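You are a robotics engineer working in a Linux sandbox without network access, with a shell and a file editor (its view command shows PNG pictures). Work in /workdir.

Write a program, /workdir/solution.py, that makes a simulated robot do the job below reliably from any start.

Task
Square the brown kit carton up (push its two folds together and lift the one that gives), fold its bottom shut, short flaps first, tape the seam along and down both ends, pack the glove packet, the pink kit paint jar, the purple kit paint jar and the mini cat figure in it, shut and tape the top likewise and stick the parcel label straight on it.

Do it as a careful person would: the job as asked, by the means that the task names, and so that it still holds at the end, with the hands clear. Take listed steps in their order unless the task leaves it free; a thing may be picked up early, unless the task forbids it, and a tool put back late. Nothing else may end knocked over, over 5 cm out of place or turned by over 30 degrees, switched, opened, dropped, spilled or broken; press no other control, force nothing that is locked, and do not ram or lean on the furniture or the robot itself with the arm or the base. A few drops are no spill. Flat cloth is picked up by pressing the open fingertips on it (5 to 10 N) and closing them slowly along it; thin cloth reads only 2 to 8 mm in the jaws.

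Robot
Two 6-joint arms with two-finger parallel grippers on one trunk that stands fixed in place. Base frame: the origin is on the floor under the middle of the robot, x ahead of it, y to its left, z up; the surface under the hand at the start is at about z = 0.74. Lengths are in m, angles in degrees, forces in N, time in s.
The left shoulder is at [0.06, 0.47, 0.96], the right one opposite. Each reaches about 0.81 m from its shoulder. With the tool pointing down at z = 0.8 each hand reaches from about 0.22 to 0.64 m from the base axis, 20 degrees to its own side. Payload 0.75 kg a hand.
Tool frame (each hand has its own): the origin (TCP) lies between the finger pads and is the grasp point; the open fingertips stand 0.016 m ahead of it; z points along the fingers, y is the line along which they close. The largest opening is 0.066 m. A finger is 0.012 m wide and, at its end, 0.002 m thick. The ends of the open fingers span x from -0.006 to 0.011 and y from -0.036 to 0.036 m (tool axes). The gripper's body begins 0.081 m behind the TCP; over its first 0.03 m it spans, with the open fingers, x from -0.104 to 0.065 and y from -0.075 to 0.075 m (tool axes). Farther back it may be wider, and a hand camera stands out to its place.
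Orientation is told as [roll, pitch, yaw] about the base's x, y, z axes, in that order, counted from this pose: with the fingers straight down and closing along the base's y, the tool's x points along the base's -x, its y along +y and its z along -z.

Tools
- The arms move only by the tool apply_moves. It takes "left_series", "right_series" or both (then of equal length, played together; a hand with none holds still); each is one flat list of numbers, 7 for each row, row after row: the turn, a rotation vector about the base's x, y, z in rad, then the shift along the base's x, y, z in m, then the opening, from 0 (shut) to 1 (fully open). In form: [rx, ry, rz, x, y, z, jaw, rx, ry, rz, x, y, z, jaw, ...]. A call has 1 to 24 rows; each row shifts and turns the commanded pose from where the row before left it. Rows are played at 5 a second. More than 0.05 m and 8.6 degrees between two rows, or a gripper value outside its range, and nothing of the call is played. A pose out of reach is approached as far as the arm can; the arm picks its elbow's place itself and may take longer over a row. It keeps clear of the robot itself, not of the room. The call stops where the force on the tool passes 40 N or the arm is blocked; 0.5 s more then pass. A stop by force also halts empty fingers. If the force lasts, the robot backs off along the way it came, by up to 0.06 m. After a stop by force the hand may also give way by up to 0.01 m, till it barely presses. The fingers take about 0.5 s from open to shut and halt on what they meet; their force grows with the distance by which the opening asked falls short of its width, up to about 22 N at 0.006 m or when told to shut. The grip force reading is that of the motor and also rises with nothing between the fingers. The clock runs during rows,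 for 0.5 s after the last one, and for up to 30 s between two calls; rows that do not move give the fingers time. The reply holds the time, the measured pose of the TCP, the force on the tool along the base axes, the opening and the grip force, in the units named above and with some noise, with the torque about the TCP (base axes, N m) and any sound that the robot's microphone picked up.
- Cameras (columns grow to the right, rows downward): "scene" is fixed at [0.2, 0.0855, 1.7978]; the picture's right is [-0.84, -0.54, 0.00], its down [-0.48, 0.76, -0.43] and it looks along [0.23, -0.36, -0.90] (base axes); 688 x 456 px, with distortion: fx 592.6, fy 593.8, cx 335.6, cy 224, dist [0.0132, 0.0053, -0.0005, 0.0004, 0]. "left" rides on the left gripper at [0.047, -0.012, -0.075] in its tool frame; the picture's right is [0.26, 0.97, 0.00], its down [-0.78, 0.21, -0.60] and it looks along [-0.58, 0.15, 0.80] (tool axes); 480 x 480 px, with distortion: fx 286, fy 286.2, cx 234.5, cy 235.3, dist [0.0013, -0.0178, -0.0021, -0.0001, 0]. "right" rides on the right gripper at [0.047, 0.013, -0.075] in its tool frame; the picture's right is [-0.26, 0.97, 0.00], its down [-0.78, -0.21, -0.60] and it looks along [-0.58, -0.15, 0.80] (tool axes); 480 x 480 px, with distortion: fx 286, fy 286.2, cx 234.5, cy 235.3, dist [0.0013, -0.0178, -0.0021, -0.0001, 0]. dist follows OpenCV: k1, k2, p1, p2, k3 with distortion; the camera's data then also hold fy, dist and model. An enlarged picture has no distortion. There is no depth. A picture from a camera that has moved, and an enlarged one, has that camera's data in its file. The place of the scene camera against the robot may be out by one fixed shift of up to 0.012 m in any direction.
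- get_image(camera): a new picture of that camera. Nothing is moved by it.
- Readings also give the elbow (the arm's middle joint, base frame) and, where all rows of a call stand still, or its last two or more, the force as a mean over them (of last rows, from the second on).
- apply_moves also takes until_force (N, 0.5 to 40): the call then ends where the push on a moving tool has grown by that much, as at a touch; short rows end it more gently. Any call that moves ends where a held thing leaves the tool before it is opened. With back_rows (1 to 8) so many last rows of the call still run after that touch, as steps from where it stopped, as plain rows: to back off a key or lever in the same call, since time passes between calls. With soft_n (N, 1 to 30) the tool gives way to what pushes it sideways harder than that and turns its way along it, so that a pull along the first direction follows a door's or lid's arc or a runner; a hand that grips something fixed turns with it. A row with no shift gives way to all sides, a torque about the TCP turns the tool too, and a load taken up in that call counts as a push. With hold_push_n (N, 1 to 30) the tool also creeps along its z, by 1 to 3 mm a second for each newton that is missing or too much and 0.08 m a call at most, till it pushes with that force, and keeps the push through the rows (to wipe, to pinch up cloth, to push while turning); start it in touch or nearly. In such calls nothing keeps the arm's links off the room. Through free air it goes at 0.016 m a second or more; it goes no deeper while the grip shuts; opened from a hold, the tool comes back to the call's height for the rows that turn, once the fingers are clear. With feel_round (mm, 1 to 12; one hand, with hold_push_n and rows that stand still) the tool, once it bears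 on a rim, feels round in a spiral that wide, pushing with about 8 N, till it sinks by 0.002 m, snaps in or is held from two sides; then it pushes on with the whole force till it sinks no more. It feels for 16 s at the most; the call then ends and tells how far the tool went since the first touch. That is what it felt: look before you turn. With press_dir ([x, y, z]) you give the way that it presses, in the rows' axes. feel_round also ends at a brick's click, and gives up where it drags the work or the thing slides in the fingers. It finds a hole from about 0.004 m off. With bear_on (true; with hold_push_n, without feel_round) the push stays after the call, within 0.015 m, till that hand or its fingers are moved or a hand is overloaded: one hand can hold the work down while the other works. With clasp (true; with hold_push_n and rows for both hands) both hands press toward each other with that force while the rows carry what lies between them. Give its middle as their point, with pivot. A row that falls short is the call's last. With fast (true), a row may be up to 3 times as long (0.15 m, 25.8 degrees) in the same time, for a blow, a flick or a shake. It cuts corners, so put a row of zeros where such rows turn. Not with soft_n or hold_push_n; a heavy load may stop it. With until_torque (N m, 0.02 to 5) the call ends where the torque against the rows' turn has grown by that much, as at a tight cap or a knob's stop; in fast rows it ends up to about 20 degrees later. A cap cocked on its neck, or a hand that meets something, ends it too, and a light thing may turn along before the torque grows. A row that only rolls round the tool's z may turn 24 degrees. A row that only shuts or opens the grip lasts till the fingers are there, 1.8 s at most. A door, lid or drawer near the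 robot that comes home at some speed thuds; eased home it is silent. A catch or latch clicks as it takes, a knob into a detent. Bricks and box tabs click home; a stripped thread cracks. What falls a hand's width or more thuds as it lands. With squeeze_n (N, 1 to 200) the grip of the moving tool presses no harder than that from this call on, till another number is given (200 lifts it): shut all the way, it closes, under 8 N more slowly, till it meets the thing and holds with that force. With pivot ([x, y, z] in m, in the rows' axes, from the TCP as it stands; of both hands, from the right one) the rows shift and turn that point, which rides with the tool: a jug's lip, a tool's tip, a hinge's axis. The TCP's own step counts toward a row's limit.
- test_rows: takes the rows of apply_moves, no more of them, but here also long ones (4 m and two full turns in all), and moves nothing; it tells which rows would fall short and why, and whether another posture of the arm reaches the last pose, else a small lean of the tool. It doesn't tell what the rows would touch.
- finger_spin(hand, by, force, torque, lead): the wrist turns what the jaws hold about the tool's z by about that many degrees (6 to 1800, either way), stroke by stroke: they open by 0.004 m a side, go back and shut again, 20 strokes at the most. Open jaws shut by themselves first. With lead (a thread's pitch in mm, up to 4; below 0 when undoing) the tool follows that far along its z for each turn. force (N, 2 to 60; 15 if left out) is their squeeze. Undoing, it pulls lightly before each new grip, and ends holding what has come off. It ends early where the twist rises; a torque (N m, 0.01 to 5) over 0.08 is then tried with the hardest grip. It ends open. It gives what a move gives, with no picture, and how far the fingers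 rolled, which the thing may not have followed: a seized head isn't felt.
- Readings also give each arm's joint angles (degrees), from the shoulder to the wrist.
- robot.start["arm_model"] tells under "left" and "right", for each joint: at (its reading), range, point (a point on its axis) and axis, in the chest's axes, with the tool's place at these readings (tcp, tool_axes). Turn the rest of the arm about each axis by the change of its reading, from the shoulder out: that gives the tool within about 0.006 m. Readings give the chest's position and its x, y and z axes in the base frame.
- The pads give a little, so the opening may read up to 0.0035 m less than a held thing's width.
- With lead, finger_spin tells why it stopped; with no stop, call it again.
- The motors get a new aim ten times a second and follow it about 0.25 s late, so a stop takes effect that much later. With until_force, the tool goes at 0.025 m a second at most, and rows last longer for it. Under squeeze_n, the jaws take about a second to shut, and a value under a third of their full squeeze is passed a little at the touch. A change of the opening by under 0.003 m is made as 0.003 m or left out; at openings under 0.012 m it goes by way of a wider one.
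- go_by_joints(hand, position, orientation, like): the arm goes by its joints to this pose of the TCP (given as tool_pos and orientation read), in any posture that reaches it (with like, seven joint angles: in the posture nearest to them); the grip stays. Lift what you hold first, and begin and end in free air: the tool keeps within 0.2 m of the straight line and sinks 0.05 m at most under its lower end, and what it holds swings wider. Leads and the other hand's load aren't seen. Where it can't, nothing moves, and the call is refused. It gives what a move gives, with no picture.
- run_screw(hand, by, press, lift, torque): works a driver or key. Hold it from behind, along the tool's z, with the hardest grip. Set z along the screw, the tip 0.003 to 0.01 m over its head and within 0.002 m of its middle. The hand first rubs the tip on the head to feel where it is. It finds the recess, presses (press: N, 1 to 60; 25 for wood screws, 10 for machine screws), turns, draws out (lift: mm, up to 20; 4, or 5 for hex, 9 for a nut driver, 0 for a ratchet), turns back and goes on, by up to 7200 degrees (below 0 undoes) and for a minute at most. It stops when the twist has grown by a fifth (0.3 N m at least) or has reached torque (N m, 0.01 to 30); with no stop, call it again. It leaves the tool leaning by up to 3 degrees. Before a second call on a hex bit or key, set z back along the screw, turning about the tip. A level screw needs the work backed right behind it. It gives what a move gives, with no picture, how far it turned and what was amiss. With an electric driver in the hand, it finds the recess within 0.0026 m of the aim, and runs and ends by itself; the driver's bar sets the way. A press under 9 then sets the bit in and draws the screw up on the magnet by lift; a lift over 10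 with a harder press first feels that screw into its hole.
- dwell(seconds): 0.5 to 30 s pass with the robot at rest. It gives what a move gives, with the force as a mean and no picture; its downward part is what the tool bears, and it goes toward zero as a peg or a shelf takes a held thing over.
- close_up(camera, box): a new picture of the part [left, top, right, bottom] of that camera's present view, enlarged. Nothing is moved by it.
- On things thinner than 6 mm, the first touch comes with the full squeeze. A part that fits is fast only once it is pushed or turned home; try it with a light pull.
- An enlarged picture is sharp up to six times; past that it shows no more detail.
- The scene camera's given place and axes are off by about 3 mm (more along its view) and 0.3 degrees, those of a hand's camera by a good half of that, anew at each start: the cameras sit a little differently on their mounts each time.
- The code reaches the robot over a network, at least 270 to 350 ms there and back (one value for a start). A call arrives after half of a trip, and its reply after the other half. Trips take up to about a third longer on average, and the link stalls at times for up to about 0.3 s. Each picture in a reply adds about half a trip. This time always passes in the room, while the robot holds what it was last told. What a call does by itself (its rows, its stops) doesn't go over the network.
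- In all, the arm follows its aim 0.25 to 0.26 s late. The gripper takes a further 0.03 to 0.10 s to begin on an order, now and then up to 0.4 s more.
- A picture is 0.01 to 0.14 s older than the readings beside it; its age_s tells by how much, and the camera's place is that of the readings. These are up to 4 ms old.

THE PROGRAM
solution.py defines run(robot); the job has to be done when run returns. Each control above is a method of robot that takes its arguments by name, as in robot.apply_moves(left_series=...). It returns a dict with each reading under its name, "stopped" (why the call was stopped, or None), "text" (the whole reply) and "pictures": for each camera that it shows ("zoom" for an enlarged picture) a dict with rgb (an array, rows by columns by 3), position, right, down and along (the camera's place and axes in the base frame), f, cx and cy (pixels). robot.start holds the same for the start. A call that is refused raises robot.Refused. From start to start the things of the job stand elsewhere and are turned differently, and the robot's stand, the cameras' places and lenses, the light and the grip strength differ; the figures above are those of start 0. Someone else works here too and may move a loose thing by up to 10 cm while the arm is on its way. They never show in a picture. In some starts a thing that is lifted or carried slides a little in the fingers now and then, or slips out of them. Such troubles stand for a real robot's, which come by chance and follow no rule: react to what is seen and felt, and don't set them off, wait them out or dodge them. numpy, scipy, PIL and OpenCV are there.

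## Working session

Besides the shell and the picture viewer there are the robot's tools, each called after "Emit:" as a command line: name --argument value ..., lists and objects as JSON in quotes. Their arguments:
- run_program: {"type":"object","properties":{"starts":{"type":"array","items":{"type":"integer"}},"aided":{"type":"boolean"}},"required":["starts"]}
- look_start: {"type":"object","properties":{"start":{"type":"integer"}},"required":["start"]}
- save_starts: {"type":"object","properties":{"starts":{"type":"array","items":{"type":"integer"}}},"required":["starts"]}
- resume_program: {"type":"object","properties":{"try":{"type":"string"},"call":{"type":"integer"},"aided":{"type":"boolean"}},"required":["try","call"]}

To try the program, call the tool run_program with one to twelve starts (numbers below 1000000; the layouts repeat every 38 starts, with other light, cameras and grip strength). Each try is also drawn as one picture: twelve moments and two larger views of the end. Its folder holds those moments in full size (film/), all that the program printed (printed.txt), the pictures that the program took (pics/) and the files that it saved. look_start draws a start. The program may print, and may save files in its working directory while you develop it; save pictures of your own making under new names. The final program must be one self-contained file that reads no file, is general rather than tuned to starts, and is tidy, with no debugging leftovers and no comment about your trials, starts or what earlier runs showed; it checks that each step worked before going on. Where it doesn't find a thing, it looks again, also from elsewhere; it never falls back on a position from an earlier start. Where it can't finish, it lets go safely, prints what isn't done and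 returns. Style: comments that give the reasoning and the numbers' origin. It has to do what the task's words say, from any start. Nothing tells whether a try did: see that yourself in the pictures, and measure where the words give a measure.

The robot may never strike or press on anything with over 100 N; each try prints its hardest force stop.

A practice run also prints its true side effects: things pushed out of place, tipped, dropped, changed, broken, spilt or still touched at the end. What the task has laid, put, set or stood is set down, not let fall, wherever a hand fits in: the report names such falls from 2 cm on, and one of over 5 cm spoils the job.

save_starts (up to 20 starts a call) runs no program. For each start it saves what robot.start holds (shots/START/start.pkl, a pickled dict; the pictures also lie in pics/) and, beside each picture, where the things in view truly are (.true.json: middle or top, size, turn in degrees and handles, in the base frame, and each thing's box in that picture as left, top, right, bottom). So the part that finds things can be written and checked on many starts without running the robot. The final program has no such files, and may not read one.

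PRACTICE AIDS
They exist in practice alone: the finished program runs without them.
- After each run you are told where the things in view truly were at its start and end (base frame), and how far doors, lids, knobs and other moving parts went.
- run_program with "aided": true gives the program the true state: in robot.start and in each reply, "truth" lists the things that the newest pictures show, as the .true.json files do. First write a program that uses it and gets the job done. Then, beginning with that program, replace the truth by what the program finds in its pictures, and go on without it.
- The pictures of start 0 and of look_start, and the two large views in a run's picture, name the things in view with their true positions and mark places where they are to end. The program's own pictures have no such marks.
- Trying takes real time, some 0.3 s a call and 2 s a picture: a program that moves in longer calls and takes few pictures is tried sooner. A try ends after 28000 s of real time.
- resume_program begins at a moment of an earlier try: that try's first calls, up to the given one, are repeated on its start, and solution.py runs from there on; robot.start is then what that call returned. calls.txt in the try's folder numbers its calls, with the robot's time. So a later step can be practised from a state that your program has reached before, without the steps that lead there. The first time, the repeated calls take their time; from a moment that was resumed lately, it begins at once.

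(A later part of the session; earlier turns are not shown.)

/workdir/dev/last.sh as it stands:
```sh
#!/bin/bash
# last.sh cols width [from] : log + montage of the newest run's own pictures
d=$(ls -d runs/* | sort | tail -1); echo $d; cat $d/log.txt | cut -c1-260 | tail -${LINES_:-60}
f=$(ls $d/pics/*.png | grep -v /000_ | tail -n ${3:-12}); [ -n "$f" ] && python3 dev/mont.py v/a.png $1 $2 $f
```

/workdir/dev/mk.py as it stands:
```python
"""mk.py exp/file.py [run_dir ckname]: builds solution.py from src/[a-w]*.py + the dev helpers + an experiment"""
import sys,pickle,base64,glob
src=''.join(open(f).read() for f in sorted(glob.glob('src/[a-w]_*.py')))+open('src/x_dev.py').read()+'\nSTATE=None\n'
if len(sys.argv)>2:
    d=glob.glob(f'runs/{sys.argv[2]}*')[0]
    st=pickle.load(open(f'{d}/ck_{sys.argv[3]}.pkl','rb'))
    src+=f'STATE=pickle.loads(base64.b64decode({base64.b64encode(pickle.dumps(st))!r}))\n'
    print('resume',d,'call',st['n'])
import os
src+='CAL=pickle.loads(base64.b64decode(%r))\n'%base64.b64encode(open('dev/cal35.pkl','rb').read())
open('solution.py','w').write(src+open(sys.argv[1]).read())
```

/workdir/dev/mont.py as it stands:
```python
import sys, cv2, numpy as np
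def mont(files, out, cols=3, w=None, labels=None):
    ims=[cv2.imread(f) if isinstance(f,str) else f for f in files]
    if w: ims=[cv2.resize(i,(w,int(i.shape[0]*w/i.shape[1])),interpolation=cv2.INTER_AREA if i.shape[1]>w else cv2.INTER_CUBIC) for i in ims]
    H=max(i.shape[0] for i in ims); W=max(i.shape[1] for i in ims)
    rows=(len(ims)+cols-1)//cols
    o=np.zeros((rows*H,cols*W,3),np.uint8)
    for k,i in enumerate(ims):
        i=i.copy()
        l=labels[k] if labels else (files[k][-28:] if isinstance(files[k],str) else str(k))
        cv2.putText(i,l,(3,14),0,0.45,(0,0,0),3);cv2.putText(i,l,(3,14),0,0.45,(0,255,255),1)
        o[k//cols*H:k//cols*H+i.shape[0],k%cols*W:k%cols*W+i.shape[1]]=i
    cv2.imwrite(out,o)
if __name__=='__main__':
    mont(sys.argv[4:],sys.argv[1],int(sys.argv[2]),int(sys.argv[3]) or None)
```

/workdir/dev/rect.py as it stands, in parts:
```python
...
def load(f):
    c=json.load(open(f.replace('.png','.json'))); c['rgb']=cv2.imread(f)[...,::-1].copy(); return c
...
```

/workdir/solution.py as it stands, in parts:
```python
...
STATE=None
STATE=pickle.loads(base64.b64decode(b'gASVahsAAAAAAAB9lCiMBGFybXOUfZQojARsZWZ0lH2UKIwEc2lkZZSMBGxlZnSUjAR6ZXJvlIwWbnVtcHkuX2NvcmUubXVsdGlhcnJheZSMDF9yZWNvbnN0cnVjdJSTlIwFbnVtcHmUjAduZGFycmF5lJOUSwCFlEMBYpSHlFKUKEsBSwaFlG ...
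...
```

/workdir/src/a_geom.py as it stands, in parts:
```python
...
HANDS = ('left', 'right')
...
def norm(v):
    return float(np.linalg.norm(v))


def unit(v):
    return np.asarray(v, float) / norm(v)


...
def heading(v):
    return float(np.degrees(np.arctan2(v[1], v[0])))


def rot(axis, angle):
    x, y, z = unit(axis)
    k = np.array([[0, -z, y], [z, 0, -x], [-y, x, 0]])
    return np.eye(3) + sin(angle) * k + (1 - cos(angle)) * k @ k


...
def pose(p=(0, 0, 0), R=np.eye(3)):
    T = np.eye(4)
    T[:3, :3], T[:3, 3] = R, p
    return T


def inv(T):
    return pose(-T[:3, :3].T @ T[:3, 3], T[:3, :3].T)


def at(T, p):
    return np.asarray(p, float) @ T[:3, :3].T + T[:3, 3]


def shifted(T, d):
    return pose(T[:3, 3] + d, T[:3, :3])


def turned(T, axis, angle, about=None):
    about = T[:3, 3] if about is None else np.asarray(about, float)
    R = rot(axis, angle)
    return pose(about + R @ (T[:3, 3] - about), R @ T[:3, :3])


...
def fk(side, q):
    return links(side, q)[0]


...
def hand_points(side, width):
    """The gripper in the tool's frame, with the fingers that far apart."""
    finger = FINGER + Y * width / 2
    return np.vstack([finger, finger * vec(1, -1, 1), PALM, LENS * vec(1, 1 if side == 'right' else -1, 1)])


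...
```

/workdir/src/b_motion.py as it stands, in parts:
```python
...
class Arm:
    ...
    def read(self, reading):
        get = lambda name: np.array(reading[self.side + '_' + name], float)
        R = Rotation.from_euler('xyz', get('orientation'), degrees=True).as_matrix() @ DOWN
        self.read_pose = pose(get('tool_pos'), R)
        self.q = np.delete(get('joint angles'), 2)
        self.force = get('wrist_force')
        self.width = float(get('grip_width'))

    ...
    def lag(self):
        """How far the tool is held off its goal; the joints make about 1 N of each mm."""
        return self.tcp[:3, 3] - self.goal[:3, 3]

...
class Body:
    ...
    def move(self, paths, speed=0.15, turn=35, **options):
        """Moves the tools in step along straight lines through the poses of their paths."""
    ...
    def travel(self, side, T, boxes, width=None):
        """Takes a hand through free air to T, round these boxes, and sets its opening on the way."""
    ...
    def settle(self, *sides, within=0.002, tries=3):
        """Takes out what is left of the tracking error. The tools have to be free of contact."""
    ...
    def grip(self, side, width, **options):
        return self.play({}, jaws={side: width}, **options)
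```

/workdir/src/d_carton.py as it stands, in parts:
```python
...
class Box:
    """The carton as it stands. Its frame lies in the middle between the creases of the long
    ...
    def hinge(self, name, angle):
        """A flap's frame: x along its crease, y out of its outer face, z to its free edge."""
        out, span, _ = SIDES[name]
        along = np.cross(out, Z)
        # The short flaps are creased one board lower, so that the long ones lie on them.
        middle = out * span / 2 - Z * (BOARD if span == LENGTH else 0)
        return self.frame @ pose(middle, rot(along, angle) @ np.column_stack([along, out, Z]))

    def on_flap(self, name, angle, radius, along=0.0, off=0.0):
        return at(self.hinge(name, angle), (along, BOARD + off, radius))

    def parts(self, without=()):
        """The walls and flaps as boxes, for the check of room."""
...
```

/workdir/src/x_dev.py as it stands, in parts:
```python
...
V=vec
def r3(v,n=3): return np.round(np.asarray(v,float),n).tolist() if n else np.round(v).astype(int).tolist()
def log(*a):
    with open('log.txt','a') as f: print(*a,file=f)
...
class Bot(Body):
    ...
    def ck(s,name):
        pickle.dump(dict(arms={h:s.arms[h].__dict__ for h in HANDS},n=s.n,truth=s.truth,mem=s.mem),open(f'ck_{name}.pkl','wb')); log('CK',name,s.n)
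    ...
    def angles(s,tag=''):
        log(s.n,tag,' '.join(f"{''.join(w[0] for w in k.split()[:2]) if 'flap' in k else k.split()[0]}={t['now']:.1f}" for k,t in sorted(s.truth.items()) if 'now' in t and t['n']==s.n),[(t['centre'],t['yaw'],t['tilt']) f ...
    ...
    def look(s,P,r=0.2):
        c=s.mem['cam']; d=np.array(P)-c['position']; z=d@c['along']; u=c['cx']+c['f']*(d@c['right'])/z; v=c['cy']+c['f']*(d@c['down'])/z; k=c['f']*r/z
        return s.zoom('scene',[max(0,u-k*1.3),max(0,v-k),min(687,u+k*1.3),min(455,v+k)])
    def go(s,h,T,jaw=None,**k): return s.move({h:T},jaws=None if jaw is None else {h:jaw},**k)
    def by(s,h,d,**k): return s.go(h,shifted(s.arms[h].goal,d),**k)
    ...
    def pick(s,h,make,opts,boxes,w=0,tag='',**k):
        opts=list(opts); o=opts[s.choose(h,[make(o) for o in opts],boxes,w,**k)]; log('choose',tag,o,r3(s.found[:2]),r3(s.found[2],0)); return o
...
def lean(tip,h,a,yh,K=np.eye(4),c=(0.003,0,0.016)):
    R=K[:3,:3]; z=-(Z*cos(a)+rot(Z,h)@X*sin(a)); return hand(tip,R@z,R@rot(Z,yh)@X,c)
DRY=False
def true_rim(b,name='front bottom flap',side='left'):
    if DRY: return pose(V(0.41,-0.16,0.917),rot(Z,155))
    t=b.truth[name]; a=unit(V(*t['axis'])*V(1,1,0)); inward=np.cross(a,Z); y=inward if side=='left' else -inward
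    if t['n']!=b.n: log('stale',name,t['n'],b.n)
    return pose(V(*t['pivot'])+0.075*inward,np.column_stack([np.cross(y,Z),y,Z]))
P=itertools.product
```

Emit:
resume_program --try "runs/046_start35" --call 136 --aided true

```text
start 35: the program ran to its end; ended at 260 s after 12 calls; force stops 0; side effects: kit carton left bottom is still touched; kit carton front bottom is still touched; picture: runs/047_start35/film.png
truly, at the start (base frame, m): brown kit carton middle [0.474, -0.105, 0.742], turned -90.0 degrees; glove packet middle [0.44, 0.348, 0.753], turned 91.0 degrees; brown kit carton inside top [0.429, -0.105, 0.818], turned -90.0 degrees; kit paint jar middle [0.566, 0.042, 0.765], turned 7.0 degrees; kit paint jar middle [0.497, 0.235, 0.765], turned 35.0 degrees; mini cat figure middle [0.352, 0.304, 0.778], turned -99.0 degrees; parcel label middle [0.594, 0.195, 0.815], turned -90.0 degrees; brown kit carton left bottom flap middle [0.389, -0.07, 0.748], turned to 0.0 degrees (shut 90.0, open 0.0); brown kit carton front bottom flap middle [0.385, -0.105, 0.742], turned to 0.0 degrees (shut 90.0, open 0.0); label feeder middle [0.62, 0.195, 0.777], turned -90.0 degrees; brown kit carton back bottom flap middle [0.385, -0.255, 0.751], turned to 0.0 degrees (shut 90.0, open 0.0); brown kit carton left wall middle [0.474, -0.07, 0.748], turned to 2.0 degrees (shut 90.0, open 0.0); brown kit carton back wall middle [0.474, -0.255, 0.751], turned to 178.0 degrees (shut 90.0, open 0.0); brown kit carton left top flap middle [0.559, -0.07, 0.748], turned to 0.0 degrees (shut 90.0, open 0.0)
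truly, at the end (base frame, m): brown kit carton middle [0.44, -0.061, 0.896], turned 151.0 degrees; glove packet middle [0.44, 0.348, 0.753], turned 91.0 degrees; brown kit carton inside top [0.388, -0.115, 0.944], turned 151.0 degrees; kit paint jar middle [0.577, 0.111, 0.765], turned 39.0 degrees; kit paint jar middle [0.497, 0.235, 0.765], turned 35.0 degrees; mini cat figure middle [0.352, 0.304, 0.778], turned -99.0 degrees; parcel label middle [0.594, 0.195, 0.815], turned -90.0 degrees; brown kit carton left bottom flap middle [0.45, -0.142, 1.012], turned to 16.8 degrees (shut 90.0, open 0.0); brown kit carton front bottom flap middle [0.416, -0.038, 0.979], turned to -0.6 degrees (shut 90.0, open 0.0); brown kit carton left wall middle [0.48, -0.171, 0.939], turned to 79.4 degrees (shut 90.0, open 0.0); brown kit carton right bottom flap middle [0.276, -0.046, 0.936], turned to 0.6 degrees (shut 90.0, open 0.0); brown kit carton back bottom flap middle [0.314, -0.156, 0.982], turned to -3.9 degrees (shut 90.0, open 0.0); brown kit carton left top flap middle [0.503, -0.192, 0.86], turned to 1.3 degrees (shut 90.0, open 0.0); brown kit carton right wall middle [0.299, -0.068, 0.857], turned to 79.4 degrees (shut 90.0, open 0.0); brown kit carton back wall middle [0.339, -0.177, 0.9], turned to 100.6 degrees (shut 90.0, open 0.0); brown kit carton front top flap middle [0.464, -0.085, 0.814], turned to 1.0 degrees (shut 90.0, open 0.0)
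truly, parts that move: brown kit carton left bottom flap turns from 90 (shut) to 0 (open) degrees: 0 at the start, 0 to 42.2 on the way, 16.8 at the end; brown kit carton front bottom flap turns from 90 (shut) to 0 (open) degrees: 0 at the start, -13.1 to 0 on the way, -0.6 at the end; brown kit carton back bottom flap turns from 90 (shut) to 0 (open) degrees: 0 at the start, -3.9 to 0 on the way, -3.9 at the end; brown kit carton left wall turns from 90 (shut) to 0 (open) degrees: 2 at the start, 2 to 89.9 on the way, 79.4 at the end; brown kit carton back wall turns from 90 (shut) to 0 (open) degrees: 178 at the start, 90.1 to 178 on the way, 100.6 at the end; brown kit carton left top flap turns from 90 (shut) to 0 (open) degrees: 0 at the start, 0 to 1.3 on the way, 1.3 at the end; brown kit carton right bottom flap turns from 90 (shut) to 0 (open) degrees: 0.6 at the start, 0.6 to 0.6 on the way, 0.6 at the end; brown kit carton right wall turns from 90 (shut) to 0 (open) degrees: 79 at the start, 78.6 to 89.9 on the way, 79.4 at the end
```

```bash
cd /workdir && dev/last.sh 3 500 3
```

```text
runs/047_start35
choose far (60, 20, 180) [0.005, 0.021] [38, 35, 49, -5, 77, 150]
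far15 L [-1, 0, 1] R [4, -5, -2]
140  bb=-3.8 back=101.4 fb=-3.2 ft=1.4 lb=8.3 lt=1.3 left=78.6 rb=0.6 right=78.6 [([0.421, -0.033, 0.867], 154.0, 90)]
far45 L [-5, -3, 0] R [4, -4, 7]
141  bb=-3.8 back=99.2 fb=-3.8 ft=1.4 lb=30.1 lt=1.3 left=80.8 rb=0.6 right=80.8 [([0.416, -0.037, 0.867], 152.0, 90)]
far75 L [-5, -3, 1] R [9, -5, 16]
143  bb=-3.9 back=98.6 fb=-4.5 ft=1.1 lb=41.0 lt=1.3 left=81.4 rb=0.6 right=81.4 [([0.415, -0.037, 0.867], 152.0, 90)]
far110 L [-5, -2, 1] R [13, -5, 24]
144  bb=-3.9 back=98.4 fb=-4.6 ft=1.1 lb=42.2 lt=1.3 left=81.6 rb=0.6 right=81.6 [([0.415, -0.037, 0.867], 152.0, 90)]
far130 L [-3, -1, 1] R [7, 3, 32]
145  bb=-3.9 back=99.4 fb=-5.2 ft=4.4 lb=41.4 lt=1.3 left=80.6 rb=0.6 right=80.6 [([0.416, -0.035, 0.867], 153.0, 90)]
up L [-7, -4, 13] R [6, -7, -13]
147  bb=-3.9 back=100.0 fb=-0.6 ft=1.0 lb=17.4 lt=1.3 left=80.0 rb=0.6 right=80.0 [([0.436, -0.06, 0.894], 150.0, 85)]
CK far 147
```

View /workdir/v/a.png

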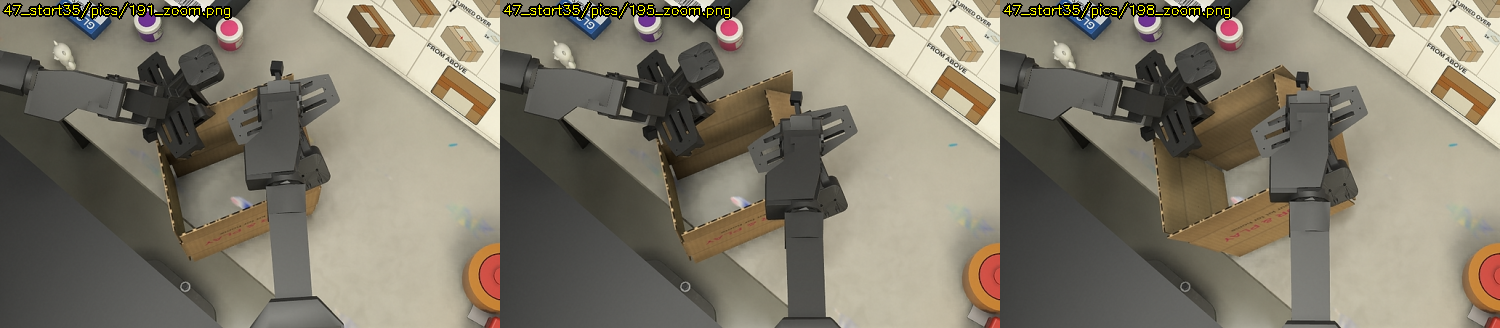

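```bash
cd /workdir && cat dev/lib.py && cat > dev/rel.py <<'EOF'
"""rel.py shot.pkl...: where the hands are against each true flap"""
exec(open('/workdir/dev/lib.py').read())
import sys
CAL=pickle.load(open('/workdir/dev/cal35.pkl','rb'))
for f in sys.argv[1:]:
    s=pickle.load(open(f,'rb')); print(f)
    for t in s['truth']:
        if 'flap' not in t['name'] or 'pivot' not in t: continue
        a=unit(V(*t['axis'])); p=V(*t['pivot']); c=V(*t['centre']); z=c-p; z=unit(z-a*(a@z)); z=rot(a,2.6)@z
        F=pose(p,np.column_stack([a,np.cross(z,a),z])); w=0.143 if ('left' in t['name'] or 'right' in t['name']) else 0.213
        for h in HANDS:
            T=CAL[h]['base']@fk(h,s['q'][h]+CAL[h]['zero']); Pn=hand_points(h,s['w'][h]); L=at(inv(F)@T,Pn)
            d=np.abs(L-V(0,0.00175,0.038))-V(w/2,0.00175,0.038); d=np.linalg.norm(np.maximum(d,0),axis=1)+np.minimum(d.max(1),0); i=d.argmin()
            if d[i]<0.012: print('  ',t['name'][17:],t['now'],h,'gap',r3(d[i]*1e3,1),'tool pt',r3(Pn[i]*1e3,0),'flap pt',r3(L[i]*1e3,0),'tip',r3(at(inv(F)@T,V(0.003,0,0.016))*1e3,0),'z',r3((inv(F)@T)[:3,2],2))
EOF
python3 dev/rel.py runs/047_start35/shot_14*.pkl; python3 - <<'EOF'
import pickle
s=pickle.load(open('/workdir/runs/047_start35/shot_146.pkl','rb'))
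for t in s['truth']:
    if 'left bottom' in t['name'] or 'front bottom' in t['name']: print(t)
EOF
```

```text
import glob as _g
for _f in sorted(_g.glob('/workdir/src/[a-x]_*.py')): exec(compile(open(_f).read(),_f,'exec'))
np.set_printoptions(precision=3,suppress=True,linewidth=170)
runs/047_start35/shot_142.pkl
   front bottom flap -3.8 left gap -1.2 tool pt [-11, -1, -8] flap pt [-23, 1, 72] tip [-21, 2, 44] z [0.57, -0.0, -0.82]
   left bottom flap 30.3 right gap 0.9 tool pt [-2, -2, 16] flap pt [-42, 4, 60] tip [-47, 6, 61] z [-0.34, -0.42, -0.84]
runs/047_start35/shot_146.pkl
   left bottom flap 41.4 right gap -1.7 tool pt [-5, -5, 8] flap pt [-3, 2, 22] tip [-14, 2, 16] z [-0.38, -0.53, -0.75]
   front bottom flap -5.3 left gap -1.7 tool pt [20, 1, -32] flap pt [-62, 2, 74] tip [-20, 1, 45] z [0.58, 0.01, -0.81]
runs/047_start35/shot_148.pkl
   left bottom flap 16.8 right gap -1.5 tool pt [-8, -8, 0] flap pt [1, 2, 24] tip [-15, 0, 12] z [-0.33, -0.56, -0.76]
   front bottom flap -0.6 left gap -1.6 tool pt [16, 2, -16] flap pt [-43, 2, 71] tip [-22, 2, 43] z [0.26, 0.04, -0.96]
{'name': 'brown kit carton left bottom flap', 'centre': [0.452, -0.133, 0.942], 'handles': [[0.422, -0.141, 0.964]], 'moves': 'turns', 'axis': [-0.59, -0.81, 0.0], 'pivot': [0.472, -0.148, 0.913], 'now': 41.4, 'shut_open': [90.0, 0.0]}
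{'name': 'brown kit carton front bottom flap', 'centre': [0.419, -0.032, 0.956], 'handles': [[0.452, -0.046, 0.985]], 'moves': 'turns', 'axis': [0.89, -0.45, -0.01], 'pivot': [0.417, -0.035, 0.918], 'now': -5.3, 'shut_open': [90.0, 0.0]}
```

```bash
cd /workdir && cat exp/e15.py && cut -c1-220 runs/039_start35/log.txt
```

```text
def run(robot):
    b=Bot(robot,STATE)
    def W(tag): b.say(tag,['right']); b.angles(); return sbox(b)
    b.look((0.45,-0.05,0.8),0.3); B=sbox(b)
    if B[2,3]<0.8: B=pose(V(0.503,-0.049,0.823),np.column_stack([rot(Z,-96)@X,-Z,rot(Z,-6)@X]))
    e,f,t=B[:3,:3].T
    b.by('left',V(-0.03,0,0.05)); b.by('left',V(0,0.1,0.15)); b.jgo(left=tool((0.3,0.3,1.0),-Z,Y))
    b.by('right',V(-0.02,-0.08,0.12))
    tip=V(0.435,-0.052,0.905)
    G=hand(tip,t-0.5*e,-Z); log([r3(q,0) for q in postures('right',G)])
    b.right.aim=V(63,36,113,-133,66,68); b.jump('right',shifted(G,-0.07*t+0.12*Z)); b.grip('right',0.045); b.go('right',shifted(G,-0.07*t)); b.settle('right'); b.go('right',G); b.settle('right'); b.grip('right',0,rest=3); W('pinch'); b.ck('pinch')
    H=inv(B)@G
    B1=shifted(B,V(-0.08,-0.15,0.12))
    B2=pose(V(0.40,-0.2,0.93),np.column_stack([-Y,-X,-Z]))
    b.go('right',B1@H); W('up'); b.look(B1[:3,3],0.3); b.go('right',B2@H); W('vertical'); b.look(B2[:3,3],0.3); b.ck('air')
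    b.by('right',-Z*0.064,speed=0.04); W('down'); b.grip('right',0.04,rest=3); W('open'); b.by('right',Z*0.07+V(0,-0.03,0)); W('away'); b.look(B2[:3,3],0.3); b.ck('stand')
111  box [0.504, -0.049, 0.823] x [-0.1, -0.99, -0.05] z [0.99, -0.1, -0.06]
[[63, 36, 112, -132, 65, 67], [63, 36, 112, 48, -65, -113]]
121 pinch r [0.42, -0.054, 0.904] lag [1, 1, -1] [0, 0, 0] F [-3, -5, 4] w 0.0025 q [64, 38, 110, -135, 66, 63]
121  bb=-0.1 bt=0.1 back=97.5 fb=-9.7 lb=0.4 lt=1.3 left=82.5 rb=0.6 rt=-1.0 right=82.5 [([0.501, -0.039, 0.748], -96.0, 3)]
121  box [0.504, -0.05, 0.824] x [-0.11, -0.99, -0.03] z [0.99, -0.1, -0.05]
CK pinch 121
122 up r [0.34, -0.206, 1.022] lag [1, -1, -3] [0, 0, 0] F [3, 7, -6] w 0.0024 q [65, -4, 146, -132, 63, 57]
122  bb=-1.3 bt=0.1 back=101.1 fb=-12.3 lb=0.4 left=78.9 rb=0.6 rt=-1.0 right=78.9 [([0.427, -0.185, 0.868], -96.0, 1)]
122  box [0.427, -0.199, 0.944] x [-0.12, -0.99, -0.05] z [0.99, -0.12, -0.01]
124 vertical r [0.479, -0.211, 1.019] lag [1, -1, 0] [0, 0, 0] F [-9, -4, -4] w 0.0024 q [23, 20, 76, 21, 76, -79]
124  bb=-6.5 bt=0.1 back=101.0 fb=-12.3 lb=0.4 left=79.0 rb=0.6 rt=-1.0 right=79.0 [([0.337, -0.188, 0.909], -87.0, 82)]
124  box [0.413, -0.2, 0.92] x [-0.01, -1.0, 0.0] z [0.16, -0.0, -0.99]
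CK air 125
126 down r [0.48, -0.212, 0.955] lag [2, -2, 0] [0, 0, 0] F [2, 0, 6] w 0.0024 q [23, 22, 84, 24, 66, -84]
126  bb=0.7 bt=0.1 back=101.4 fb=-12.3 lb=0.4 left=78.6 rb=0.6 rt=-1.0 right=78.6 [([0.328, -0.188, 0.867], -87.0, 90)]
126  box [0.405, -0.2, 0.867] x [-0.01, -1.0, 0.01] z [0.01, -0.01, -1.0]
127 open r [0.48, -0.212, 0.954] lag [2, -2, -1] [0, 0, 0] F [1, 0, 4] w 0.0405 q [23, 22, 85, 24, 66, -84]
127  bb=-4.1 bt=0.1 back=101.4 fb=-12.3 lb=0.4 left=78.6 rb=0.6 rt=-1.0 right=78.6 [([0.328, -0.188, 0.866], -87.0, 90)]
127  box [0.405, -0.199, 0.866] x [-0.01, -1.0, 0.01] z [0.01, -0.01, -1.0]
128 away r [0.479, -0.243, 1.023] lag [1, -2, -1] [0, 0, 0] F [2, 1, -5] w 0.0405 q [20, 17, 78, 22, 78, -82]
128  bb=-4.1 bt=0.1 back=101.4 fb=-12.3 lb=0.4 left=78.6 rb=0.6 rt=-1.0 right=78.6 [([0.328, -0.188, 0.866], -87.0, 90)]
128  box [0.405, -0.199, 0.866] x [-0.01, -1.0, 0.01] z [0.01, -0.01, -1.0]
CK stand 129
```

```bash
cd /workdir && cat >> src/x_dev.py <<'EOF'
def rim2(b,dry,end='bottom'):
    if DRY: return dry
    g={w:b.truth[f'{w} {end} flap'] for w in ('front','back','left','right') if b.truth.get(f'{w} {end} flap',{}).get('n')==b.n}
    def inward(w): return np.cross(unit(V(*g[w]['axis'])*V(1,1,0)),Z)
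    c=[(V(*g[u]['pivot'])+V(*g[w]['pivot']))/2+Z*dz for u,w,dz in (('front','back',0),('left','right',0.004)) if u in g and w in g]
    if not c: c=[V(*g[w]['pivot'])+inward(w)*(0.075 if w in ('front','back') else 0.11)+Z*(0 if w in ('front','back') else 0.004) for w in g]
    L=[w for w in ('front','back') if w in g]
    x=np.cross(inward(L[0]),Z) if L else inward(list(g)[0])
    if x[1]-x[0]<0: x=-x
    K=pose(np.mean(c,0),rot(Z,heading(x))); log('rim',r3(K[:3,3]),round(heading(x)),list(g)); return K
def Wf(b):
    def W(tag): log(tag,'L',r3(b.left.lag*1e3,0),'R',r3(b.right.lag*1e3,0)); b.angles()
    return W
EOF
cat > exp/e21.py <<'EOF'
def run(robot):
    b=Bot(robot,STATE); C=V(0.38,-0.07,0.9); W=Wf(b)
    B0=pose(V(0.413,-0.2,0.92),rot(Z,90)); B1=pose(V(0.375,-0.07,0.92),rot(Z,110))
    b.go('right',B1@inv(B0)@b.right.goal); b.by('right',-Z*0.064,speed=0.05); b.grip('right',0.04,rest=2); b.by('right',Z*0.09); W('away'); b.look(C,0.25); b.ck('stand')
    bx=Box(rim2(b,pose(V(0.375,-0.07,0.917),rot(Z,110)))); K=bx.frame
    path=[(0,.062),(15,.062),(30,.062),(45,.06),(60,.056),(75,.05),(90,.045),(105,.04),(120,.037),(130,.035)]
    def T(name,th,r,a,yh,off=0): return lean(bx.on_flap(name,th,r,0,off),0 if name=='near' else 180,a,yh,K)
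    O={}
    for h,name in (('left','near'),('right','far')):
        O[h]=b.pick(h,lambda o:[T(name,th,r,*o) for th,r in path],P((28,),(90,270)),bx.parts()[4:],0.066,tag=name)
        b.travel(h,T(name,*path[0],*O[h],0.035),bx.parts(),0.066)
    b.settle(*HANDS); b.look(C,0.25)
    for k in range(0,10,1):
        ok=b.move({h:T(name,*path[k],*O[h]) for h,name in (('left','near'),('right','far'))},speed=0.05); W(f'{path[k][0]}'); assert ok
        if k in (3,9): b.look(C,0.25)
        if max(a.lag[2] for a in b.arms.values())>0.014: break
    b.move({h:shifted(a.goal,0.11*Z) for h,a in b.arms.items()}); W('up'); b.ck('short'); b.look(C,0.25)
EOF
python3 dev/mk.py exp/e21.py 039 air && python3 dev/dry.py 35 && grep choose /tmp/dry/log.txt
```

```text
resume runs/039_start35 call 125
dry ok 24 calls 81 rows 0 bad
choose near (28, 270) [0.001, 0.06] [54, 12, 92, 13, 47, -23]
choose far (28, 270) [0.004, 0.093] [28, 18, 85, 25, 77, 87]
```

Emit:
resume_program --try "runs/039_start35" --call 125 --aided true

```text
start 35: the program ran to its end; ended at 253 s after 21 calls; force stops 0; side effects: kit carton back bottom is still touched; kit carton right bottom is still touched; kit carton front bottom is still touched; kit carton left bottom is still touched; picture: runs/048_start35/film.png
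truly, at the start (base frame, m): brown kit carton middle [0.474, -0.105, 0.742], turned -90.0 degrees; glove packet middle [0.44, 0.348, 0.753], turned 91.0 degrees; brown kit carton inside top [0.429, -0.105, 0.818], turned -90.0 degrees; kit paint jar middle [0.566, 0.042, 0.765], turned 7.0 degrees; kit paint jar middle [0.497, 0.235, 0.765], turned 35.0 degrees; mini cat figure middle [0.352, 0.304, 0.778], turned -99.0 degrees; parcel label middle [0.594, 0.195, 0.815], turned -90.0 degrees; brown kit carton left bottom flap middle [0.389, -0.07, 0.748], turned to 0.0 degrees (shut 90.0, open 0.0); brown kit carton front bottom flap middle [0.385, -0.105, 0.742], turned to 0.0 degrees (shut 90.0, open 0.0); label feeder middle [0.62, 0.195, 0.777], turned -90.0 degrees; brown kit carton back bottom flap middle [0.385, -0.255, 0.751], turned to 0.0 degrees (shut 90.0, open 0.0); brown kit carton left wall middle [0.474, -0.07, 0.748], turned to 2.0 degrees (shut 90.0, open 0.0); brown kit carton back wall middle [0.474, -0.255, 0.751], turned to 178.0 degrees (shut 90.0, open 0.0); brown kit carton left top flap middle [0.559, -0.07, 0.748], turned to 0.0 degrees (shut 90.0, open 0.0)
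truly, at the end (base frame, m): brown kit carton middle [0.278, -0.067, 0.948], turned -17.0 degrees; glove packet middle [0.44, 0.348, 0.753], turned 91.0 degrees; brown kit carton inside top [0.29, -0.011, 1.016], turned -17.0 degrees; kit paint jar middle [0.577, 0.111, 0.765], turned 39.0 degrees; kit paint jar middle [0.497, 0.235, 0.765], turned 35.0 degrees; mini cat figure middle [0.352, 0.304, 0.778], turned -99.0 degrees; parcel label middle [0.594, 0.195, 0.815], turned -90.0 degrees; brown kit carton right bottom flap middle [0.439, -0.107, 1.056], turned to 4.6 degrees (shut 90.0, open 0.0); brown kit carton back bottom flap middle [0.407, -0.055, 1.071], turned to -6.4 degrees (shut 90.0, open 0.0); brown kit carton right wall middle [0.455, -0.085, 0.976], turned to 30.6 degrees (shut 90.0, open 0.0); brown kit carton back wall middle [0.421, -0.033, 0.986], turned to 149.4 degrees (shut 90.0, open 0.0); brown kit carton left bottom flap middle [0.23, -0.042, 1.038], turned to 1.7 degrees (shut 90.0, open 0.0); brown kit carton front bottom flap middle [0.259, -0.106, 1.025], turned to -21.5 degrees (shut 90.0, open 0.0); brown kit carton left wall middle [0.244, -0.016, 0.959], turned to 30.6 degrees (shut 90.0, open 0.0); brown kit carton back top flap middle [0.436, -0.006, 0.903], turned to 0.2 degrees (shut 90.0, open 0.0); brown kit carton left top flap middle [0.259, 0.009, 0.879], turned to 1.3 degrees (shut 90.0, open 0.0)
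truly, parts that move: brown kit carton left bottom flap turns from 90 (shut) to 0 (open) degrees: 0 at the start, 0 to 13.4 on the way, 1.7 at the end; brown kit carton front bottom flap turns from 90 (shut) to 0 (open) degrees: 0 at the start, -41.1 to 0 on the way, -21.5 at the end; brown kit carton back bottom flap turns from 90 (shut) to 0 (open) degrees: 0 at the start, -8.1 to 0.6 on the way, -6.4 at the end; brown kit carton left wall turns from 90 (shut) to 0 (open) degrees: 2 at the start, 2 to 79 on the way, 30.6 at the end; brown kit carton back wall turns from 90 (shut) to 0 (open) degrees: 178 at the start, 101 to 178 on the way, 149.4 at the end; brown kit carton left top flap turns from 90 (shut) to 0 (open) degrees: 0 at the start, 0 to 1.3 on the way, 1.3 at the end; brown kit carton right bottom flap turns from 90 (shut) to 0 (open) degrees: 0.6 at the start, 0.6 to 9.2 on the way, 4.6 at the end; brown kit carton right wall turns from 90 (shut) to 0 (open) degrees: 79 at the start, 28.8 to 79 on the way, 30.6 at the end
```

```bash
cd /workdir && dev/last.sh 3 500 5
```

```text
runs/048_start35
away L [-2, 1, 0] R [-1, 0, 0]
129  bb=-4.2 bt=0.1 back=101.4 fb=-12.3 lb=0.4 left=78.6 rb=0.6 rt=-1.0 right=78.6 [([0.291, -0.084, 0.866], -67.0, 90)]
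CK stand 130
rim [0.366, -0.068, 0.917] 113 ['front', 'back', 'left', 'right']
choose near (28, 270) [0.001, 0.057] [57, 10, 95, 9, 46, -15]
choose far (28, 270) [0.004, 0.091] [29, 19, 83, 25, 78, 85]
0 L [2, 3, -2] R [0, 1, 2]
138  bb=-4.2 back=101.4 fb=-12.3 lb=1.5 lt=1.3 left=78.6 rb=1.6 rt=-1.0 right=78.6 [([0.298, -0.096, 0.866], -55.0, 90)]
15 L [1, 3, 0] R [2, -2, 4]
139  bb=-4.6 back=118.1 fb=-14.0 lb=5.8 lt=1.3 left=61.9 rb=5.7 rt=-1.0 right=61.9 [([0.3, -0.095, 0.866], -40.0, 90)]
30 L [-1, 2, 1] R [6, -4, 7]
140  bb=-8.1 back=132.4 fb=-20.4 lb=13.4 lt=1.3 left=47.6 rb=9.2 rt=-1.0 right=47.6 [([0.298, -0.082, 0.866], -37.0, 90)]
45 L [1, 2, -1] R [8, -7, 9]
141  bb=-6.5 back=142.7 fb=-24.5 lb=3.0 lt=1.3 left=37.3 rb=3.8 rt=-1.0 right=37.3 [([0.277, -0.102, 0.866], -19.0, 89)]
60 L [1, 2, -1] R [12, -10, 13]
143  bb=-6.5 back=148.3 fb=-31.9 lb=3.0 lt=1.3 left=31.7 rb=3.9 rt=-1.0 right=31.7 [([0.278, -0.098, 0.867], -18.0, 90)]
75 L [0, 1, -1] R [14, -7, 19]
144  bb=-6.5 back=151.2 fb=-41.1 lb=1.6 lt=1.3 left=28.8 rb=1.4 rt=-1.0 right=28.8 [([0.279, -0.094, 0.866], -16.0, 90)]
up L [-3, 1, -6] R [1, -4, -2]
145  bb=-6.4 bt=0.2 back=149.4 fb=-21.5 lb=1.7 lt=1.3 left=30.6 rb=4.6 right=30.6 [([0.278, -0.068, 0.947], -17.0, 70)]
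CK short 145
```

View /workdir/v/a.png

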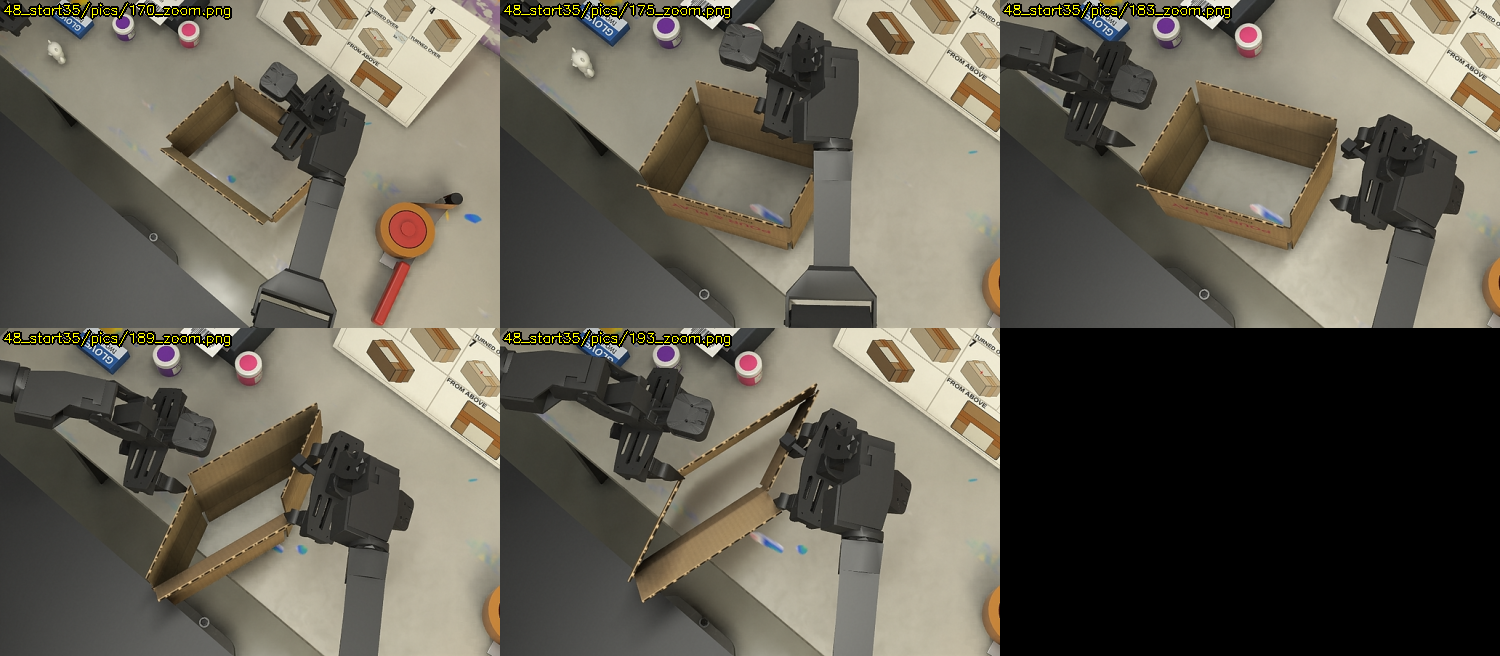

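```bash
cd /workdir
cat > exp/e22.py <<'EOF'
def run(robot):
    b=Bot(robot,STATE); C=V(0.38,-0.07,0.9); W=Wf(b)
    B0=pose(V(0.413,-0.2,0.92),rot(Z,90)); B1=pose(V(0.385,-0.08,0.92),rot(Z,100))
    b.go('right',B1@inv(B0)@b.right.goal); b.by('right',-Z*0.062,speed=0.05); b.look(C,0.25)
    # frame from the held (back) flap, which lies at -y of the box frame ('left')
    bx=Box(true_rim(b,'back bottom flap','left') if not DRY else pose(V(0.375,-0.08,0.917),rot(Z,100))); K=bx.frame
    H=bx.hinge('left',0); b.go('right',turned(b.right.goal,H[:3,0],-8,H[:3,3])); W('tilt'); b.ck('down')
    path=[(0,.064,.05),(10,.064,.05),(20,.064,.05),(30,.064,.05),(45,.064,.048),(60,.062,.045),(75,.058,.035),(90,.05,.02),(105,.044,0.005),(120,.038,0),(130,.035,0)]
    def T(th,r,al,o,off=0): return lean(bx.on_flap('near',th,r,al,off),*o,K)
    log(r3(bx.on_flap('near',0,.06,.05)),r3(H[:3,3]))
    bx.flaps['left']=-8; bx.flaps['right']=-12
    o=b.pick('left',lambda o:[T(*p,o) for p in path],P(range(-60,121,30),(10,20,30),range(0,360,90)),bx.parts()[2:],0,tag='near')
    b.travel('left',T(*path[0],o,0.035),bx.parts(),0); b.settle('left'); b.look(C,0.25)
    for k in range(len(path)):
        ok=b.go('left',T(*path[k],o),speed=0.05); W(f'{path[k][0]}'); assert ok
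        if k in (4,10): b.look(C,0.25)
        if b.left.lag[2]>0.012: break
    b.by('left',0.11*Z); W('up'); b.ck('near'); b.look(C,0.25)
EOF
python3 dev/mk.py exp/e22.py 039 air && python3 dev/dry.py 35 && grep -B1 choose /tmp/dry/log.txt
```

```text
resume runs/039_start35 call 125
dry ok 22 calls 49 rows 0 bad
[0.405, 0.04, 0.974] [0.449, -0.067, 0.917]
choose near (0, 30, 0) [0.009, 0.065] [44, 20, 81, 24, 54, 43]
```

Emit:
resume_program --try "runs/039_start35" --call 125 --aided true

```text
start 35: the program ran to its end; ended at 245 s after 17 calls; force stops 0; side effects: kit carton back bottom is still touched; picture: runs/049_start35/film.png
truly, at the start (base frame, m): brown kit carton middle [0.474, -0.105, 0.742], turned -90.0 degrees; glove packet middle [0.44, 0.348, 0.753], turned 91.0 degrees; brown kit carton inside top [0.429, -0.105, 0.818], turned -90.0 degrees; kit paint jar middle [0.566, 0.042, 0.765], turned 7.0 degrees; kit paint jar middle [0.497, 0.235, 0.765], turned 35.0 degrees; mini cat figure middle [0.352, 0.304, 0.778], turned -99.0 degrees; parcel label middle [0.594, 0.195, 0.815], turned -90.0 degrees; brown kit carton left bottom flap middle [0.389, -0.07, 0.748], turned to 0.0 degrees (shut 90.0, open 0.0); brown kit carton front bottom flap middle [0.385, -0.105, 0.742], turned to 0.0 degrees (shut 90.0, open 0.0); label feeder middle [0.62, 0.195, 0.777], turned -90.0 degrees; brown kit carton back bottom flap middle [0.385, -0.255, 0.751], turned to 0.0 degrees (shut 90.0, open 0.0); brown kit carton left wall middle [0.474, -0.07, 0.748], turned to 2.0 degrees (shut 90.0, open 0.0); brown kit carton back wall middle [0.474, -0.255, 0.751], turned to 178.0 degrees (shut 90.0, open 0.0); brown kit carton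 left top flap middle [0.559, -0.07, 0.748], turned to 0.0 degrees (shut 90.0, open 0.0)
truly, at the end (base frame, m): brown kit carton middle [0.305, -0.104, 0.867], turned -77.0 degrees; glove packet middle [0.44, 0.348, 0.753], turned 91.0 degrees; brown kit carton inside top [0.379, -0.087, 0.913], turned -77.0 degrees; kit paint jar middle [0.577, 0.111, 0.765], turned 39.0 degrees; mini cat figure middle [0.352, 0.304, 0.778], turned -99.0 degrees; parcel label middle [0.594, 0.195, 0.815], turned -90.0 degrees; brown kit carton back bottom flap middle [0.46, -0.078, 0.958], turned to -7.1 degrees (shut 90.0, open 0.0); brown kit carton back wall middle [0.457, -0.079, 0.869], turned to 93.7 degrees (shut 90.0, open 0.0); brown kit carton right bottom flap middle [0.404, -0.2, 0.953], turned to 0.6 degrees (shut 90.0, open 0.0); brown kit carton left bottom flap middle [0.357, 0.005, 0.951], turned to 18.7 degrees (shut 90.0, open 0.0); brown kit carton right wall middle [0.406, -0.2, 0.868], turned to 86.3 degrees (shut 90.0, open 0.0); brown kit carton front bottom flap middle [0.295, -0.106, 0.955], turned to -12.3 degrees (shut 90.0, open 0.0); brown kit carton left wall middle [0.356, 0.018, 0.868], turned to 86.3 degrees (shut 90.0, open 0.0); brown kit carton back top flap middle [0.458, -0.078, 0.781], turned to 0.1 degrees (shut 90.0, open 0.0); brown kit carton right top flap middle [0.407, -0.201, 0.783], turned to -1.0 degrees (shut 90.0, open 0.0); brown kit carton left top flap middle [0.358, 0.017, 0.783], turned to 1.3 degrees (shut 90.0, open 0.0)
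truly, parts that move: brown kit carton left bottom flap turns from 90 (shut) to 0 (open) degrees: 0 at the start, 0 to 44 on the way, 18.7 at the end; brown kit carton front bottom flap turns from 90 (shut) to 0 (open) degrees: 0 at the start, -12.3 to 0 on the way, -12.3 at the end; brown kit carton back bottom flap turns from 90 (shut) to 0 (open) degrees: 0 at the start, -7.1 to 0 on the way, -7.1 at the end; brown kit carton left wall turns from 90 (shut) to 0 (open) degrees: 2 at the start, 2 to 91.6 on the way, 86.3 at the end; brown kit carton back wall turns from 90 (shut) to 0 (open) degrees: 178 at the start, 88.4 to 178 on the way, 93.7 at the end; brown kit carton left top flap turns from 90 (shut) to 0 (open) degrees: 0 at the start, 0 to 1.3 on the way, 1.3 at the end; brown kit carton right bottom flap turns from 90 (shut) to 0 (open) degrees: 0.6 at the start, 0.6 to 0.6 on the way, 0.6 at the end; brown kit carton right wall turns from 90 (shut) to 0 (open) degrees: 79 at the start, 78.3 to 91.6 on the way, 86.3 at the end
```

```bash
cd /workdir && dev/last.sh 4 400 4
```

```text
runs/049_start35
tilt L [-2, 1, 0] R [2, -2, 2]
129  bb=-7.0 bt=0.1 back=101.7 fb=-12.3 lb=0.4 left=78.3 rb=0.6 rt=-1.0 right=78.3 [([0.301, -0.082, 0.868], -77.0, 89)]
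CK down 129
[0.4, 0.028, 0.978] [0.452, -0.076, 0.921]
choose near (0, 30, 180) [0.008, 0.063] [47, 19, 81, 20, 52, -129]
0 L [-1, 2, 3] R [4, -2, 1]
134  bb=-7.0 bt=0.1 back=101.4 fb=-12.3 lb=2.3 left=78.6 rb=0.6 rt=-1.0 right=78.6 [([0.303, -0.082, 0.867], -77.0, 89)]
10 L [0, 3, 3] R [4, -3, 1]
135  bb=-7.0 bt=0.1 back=92.1 fb=-12.3 lb=5.6 lt=1.3 left=87.9 rb=0.6 right=87.9 [([0.306, -0.107, 0.867], -77.0, 89)]
20 L [1, 3, 4] R [6, -5, 1]
136  bb=-7.1 bt=0.1 back=88.8 fb=-12.3 lb=11.6 lt=1.3 left=91.2 rb=0.6 right=91.2 [([0.309, -0.117, 0.867], -77.0, 89)]
30 L [1, 4, 5] R [6, -6, 1]
137  bb=-7.1 bt=0.1 back=88.4 fb=-12.3 lb=19.0 lt=1.3 left=91.6 rb=0.6 right=91.6 [([0.31, -0.119, 0.866], -77.0, 89)]
45 L [4, 5, 7] R [6, -6, 0]
138  bb=-7.1 bt=0.1 back=88.4 fb=-12.3 lb=32.1 lt=1.3 left=91.6 rb=0.6 right=91.6 [([0.31, -0.119, 0.866], -77.0, 89)]
60 L [6, 4, 13] R [6, -5, 0]
140  bb=-7.1 bt=0.1 back=88.5 fb=-12.3 lb=44.0 lt=1.3 left=91.5 rb=0.6 right=91.5 [([0.31, -0.119, 0.866], -77.0, 89)]
up L [1, 3, 4] R [4, -3, 0]
141  bb=-7.1 bt=0.1 back=93.7 fb=-12.3 lb=18.7 left=86.3 rb=0.6 rt=-1.0 right=86.3 [([0.305, -0.104, 0.867], -77.0, 89)]
CK near 141
```

View /workdir/v/a.png

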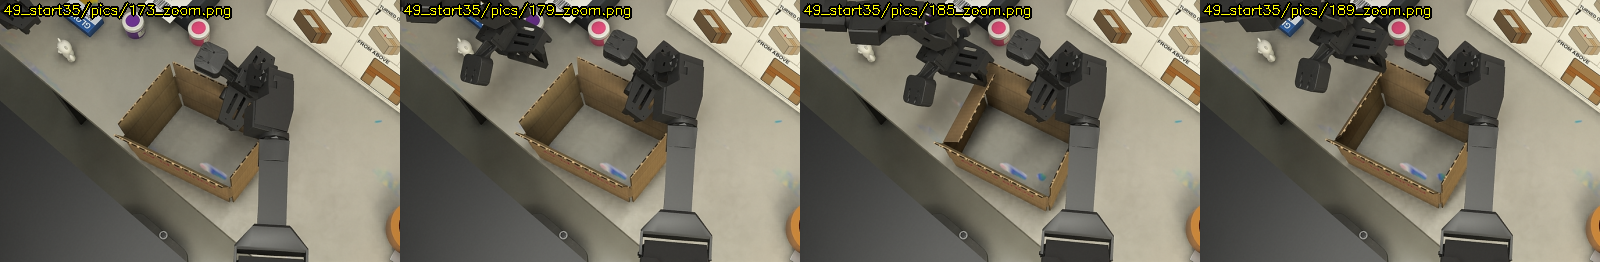

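```bash
cd /workdir && cat >> src/x_dev.py <<'EOF'
def flapF(b,name):
    t=b.truth[name]; a=unit(V(*t['axis'])); p=V(*t['pivot']); z=V(*t['centre'])-p; z=rot(a,2.6)@unit(z-a*(a@z))
    return pose(p,np.column_stack([a,np.cross(z,a),z]))
def rel(b,h,name):
    if not DRY: log('   tip on',name,r3(at(inv(flapF(b,name))@b.arms[h].tcp,V(0.003,0,0.016))*1e3,0),'F',r3(b.arms[h].force,0))
EOF
python3 - <<'EOF'
s=open('/workdir/exp/e22.py').read()
a=s.index("    B0="); b_=s.index("    # frame")
s=s[:a]+s[b_:]
s=s.replace("    H=bx.hinge('left',0); b.go('right',turned(b.right.goal,H[:3,0],-8,H[:3,3])); W('tilt'); b.ck('down')\n","").replace("    log(r3(bx.on_flap('near',0,.06,.05)),r3(H[:3,3]))\n","")
s=s.replace("K=bx.frame","K=bx.frame; K[2,3]=0.917").replace("assert ok\n","rel(b,'left','left bottom flap'); assert ok\n").replace(">0.012",">0.025")
s=s.replace("path=[(0,.064,.05),(10,.064,.05),(20,.064,.05),(30,.064,.05),(45,.064,.048),(60,.062,.045),(75,.058,.035),(90,.05,.02),(105,.044,0.005),(120,.038,0),(130,.035,0)]","path=[(10,.064,.05),(30,.064,.05),(45,.066,.048),(55,.068,.045),(65,.068,.045),(75,.068,.035),(90,.064,.02),(105,.058,0.005),(120,.052,0),(135,.048,0)]").replace("(4,10)","(4,9)")
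open('/workdir/exp/e22.py','w').write(s)
EOF
python3 dev/mk.py exp/e22.py 049 near && python3 dev/dry.py 35 && grep choose /tmp/dry/log.txt
```

```text
resume runs/049_start35 call 141
dry ok 17 calls 41 rows 0 bad
choose near (0, 30, 180) [0.005, 0.062] [45, 21, 79, 23, 54, -135]
```

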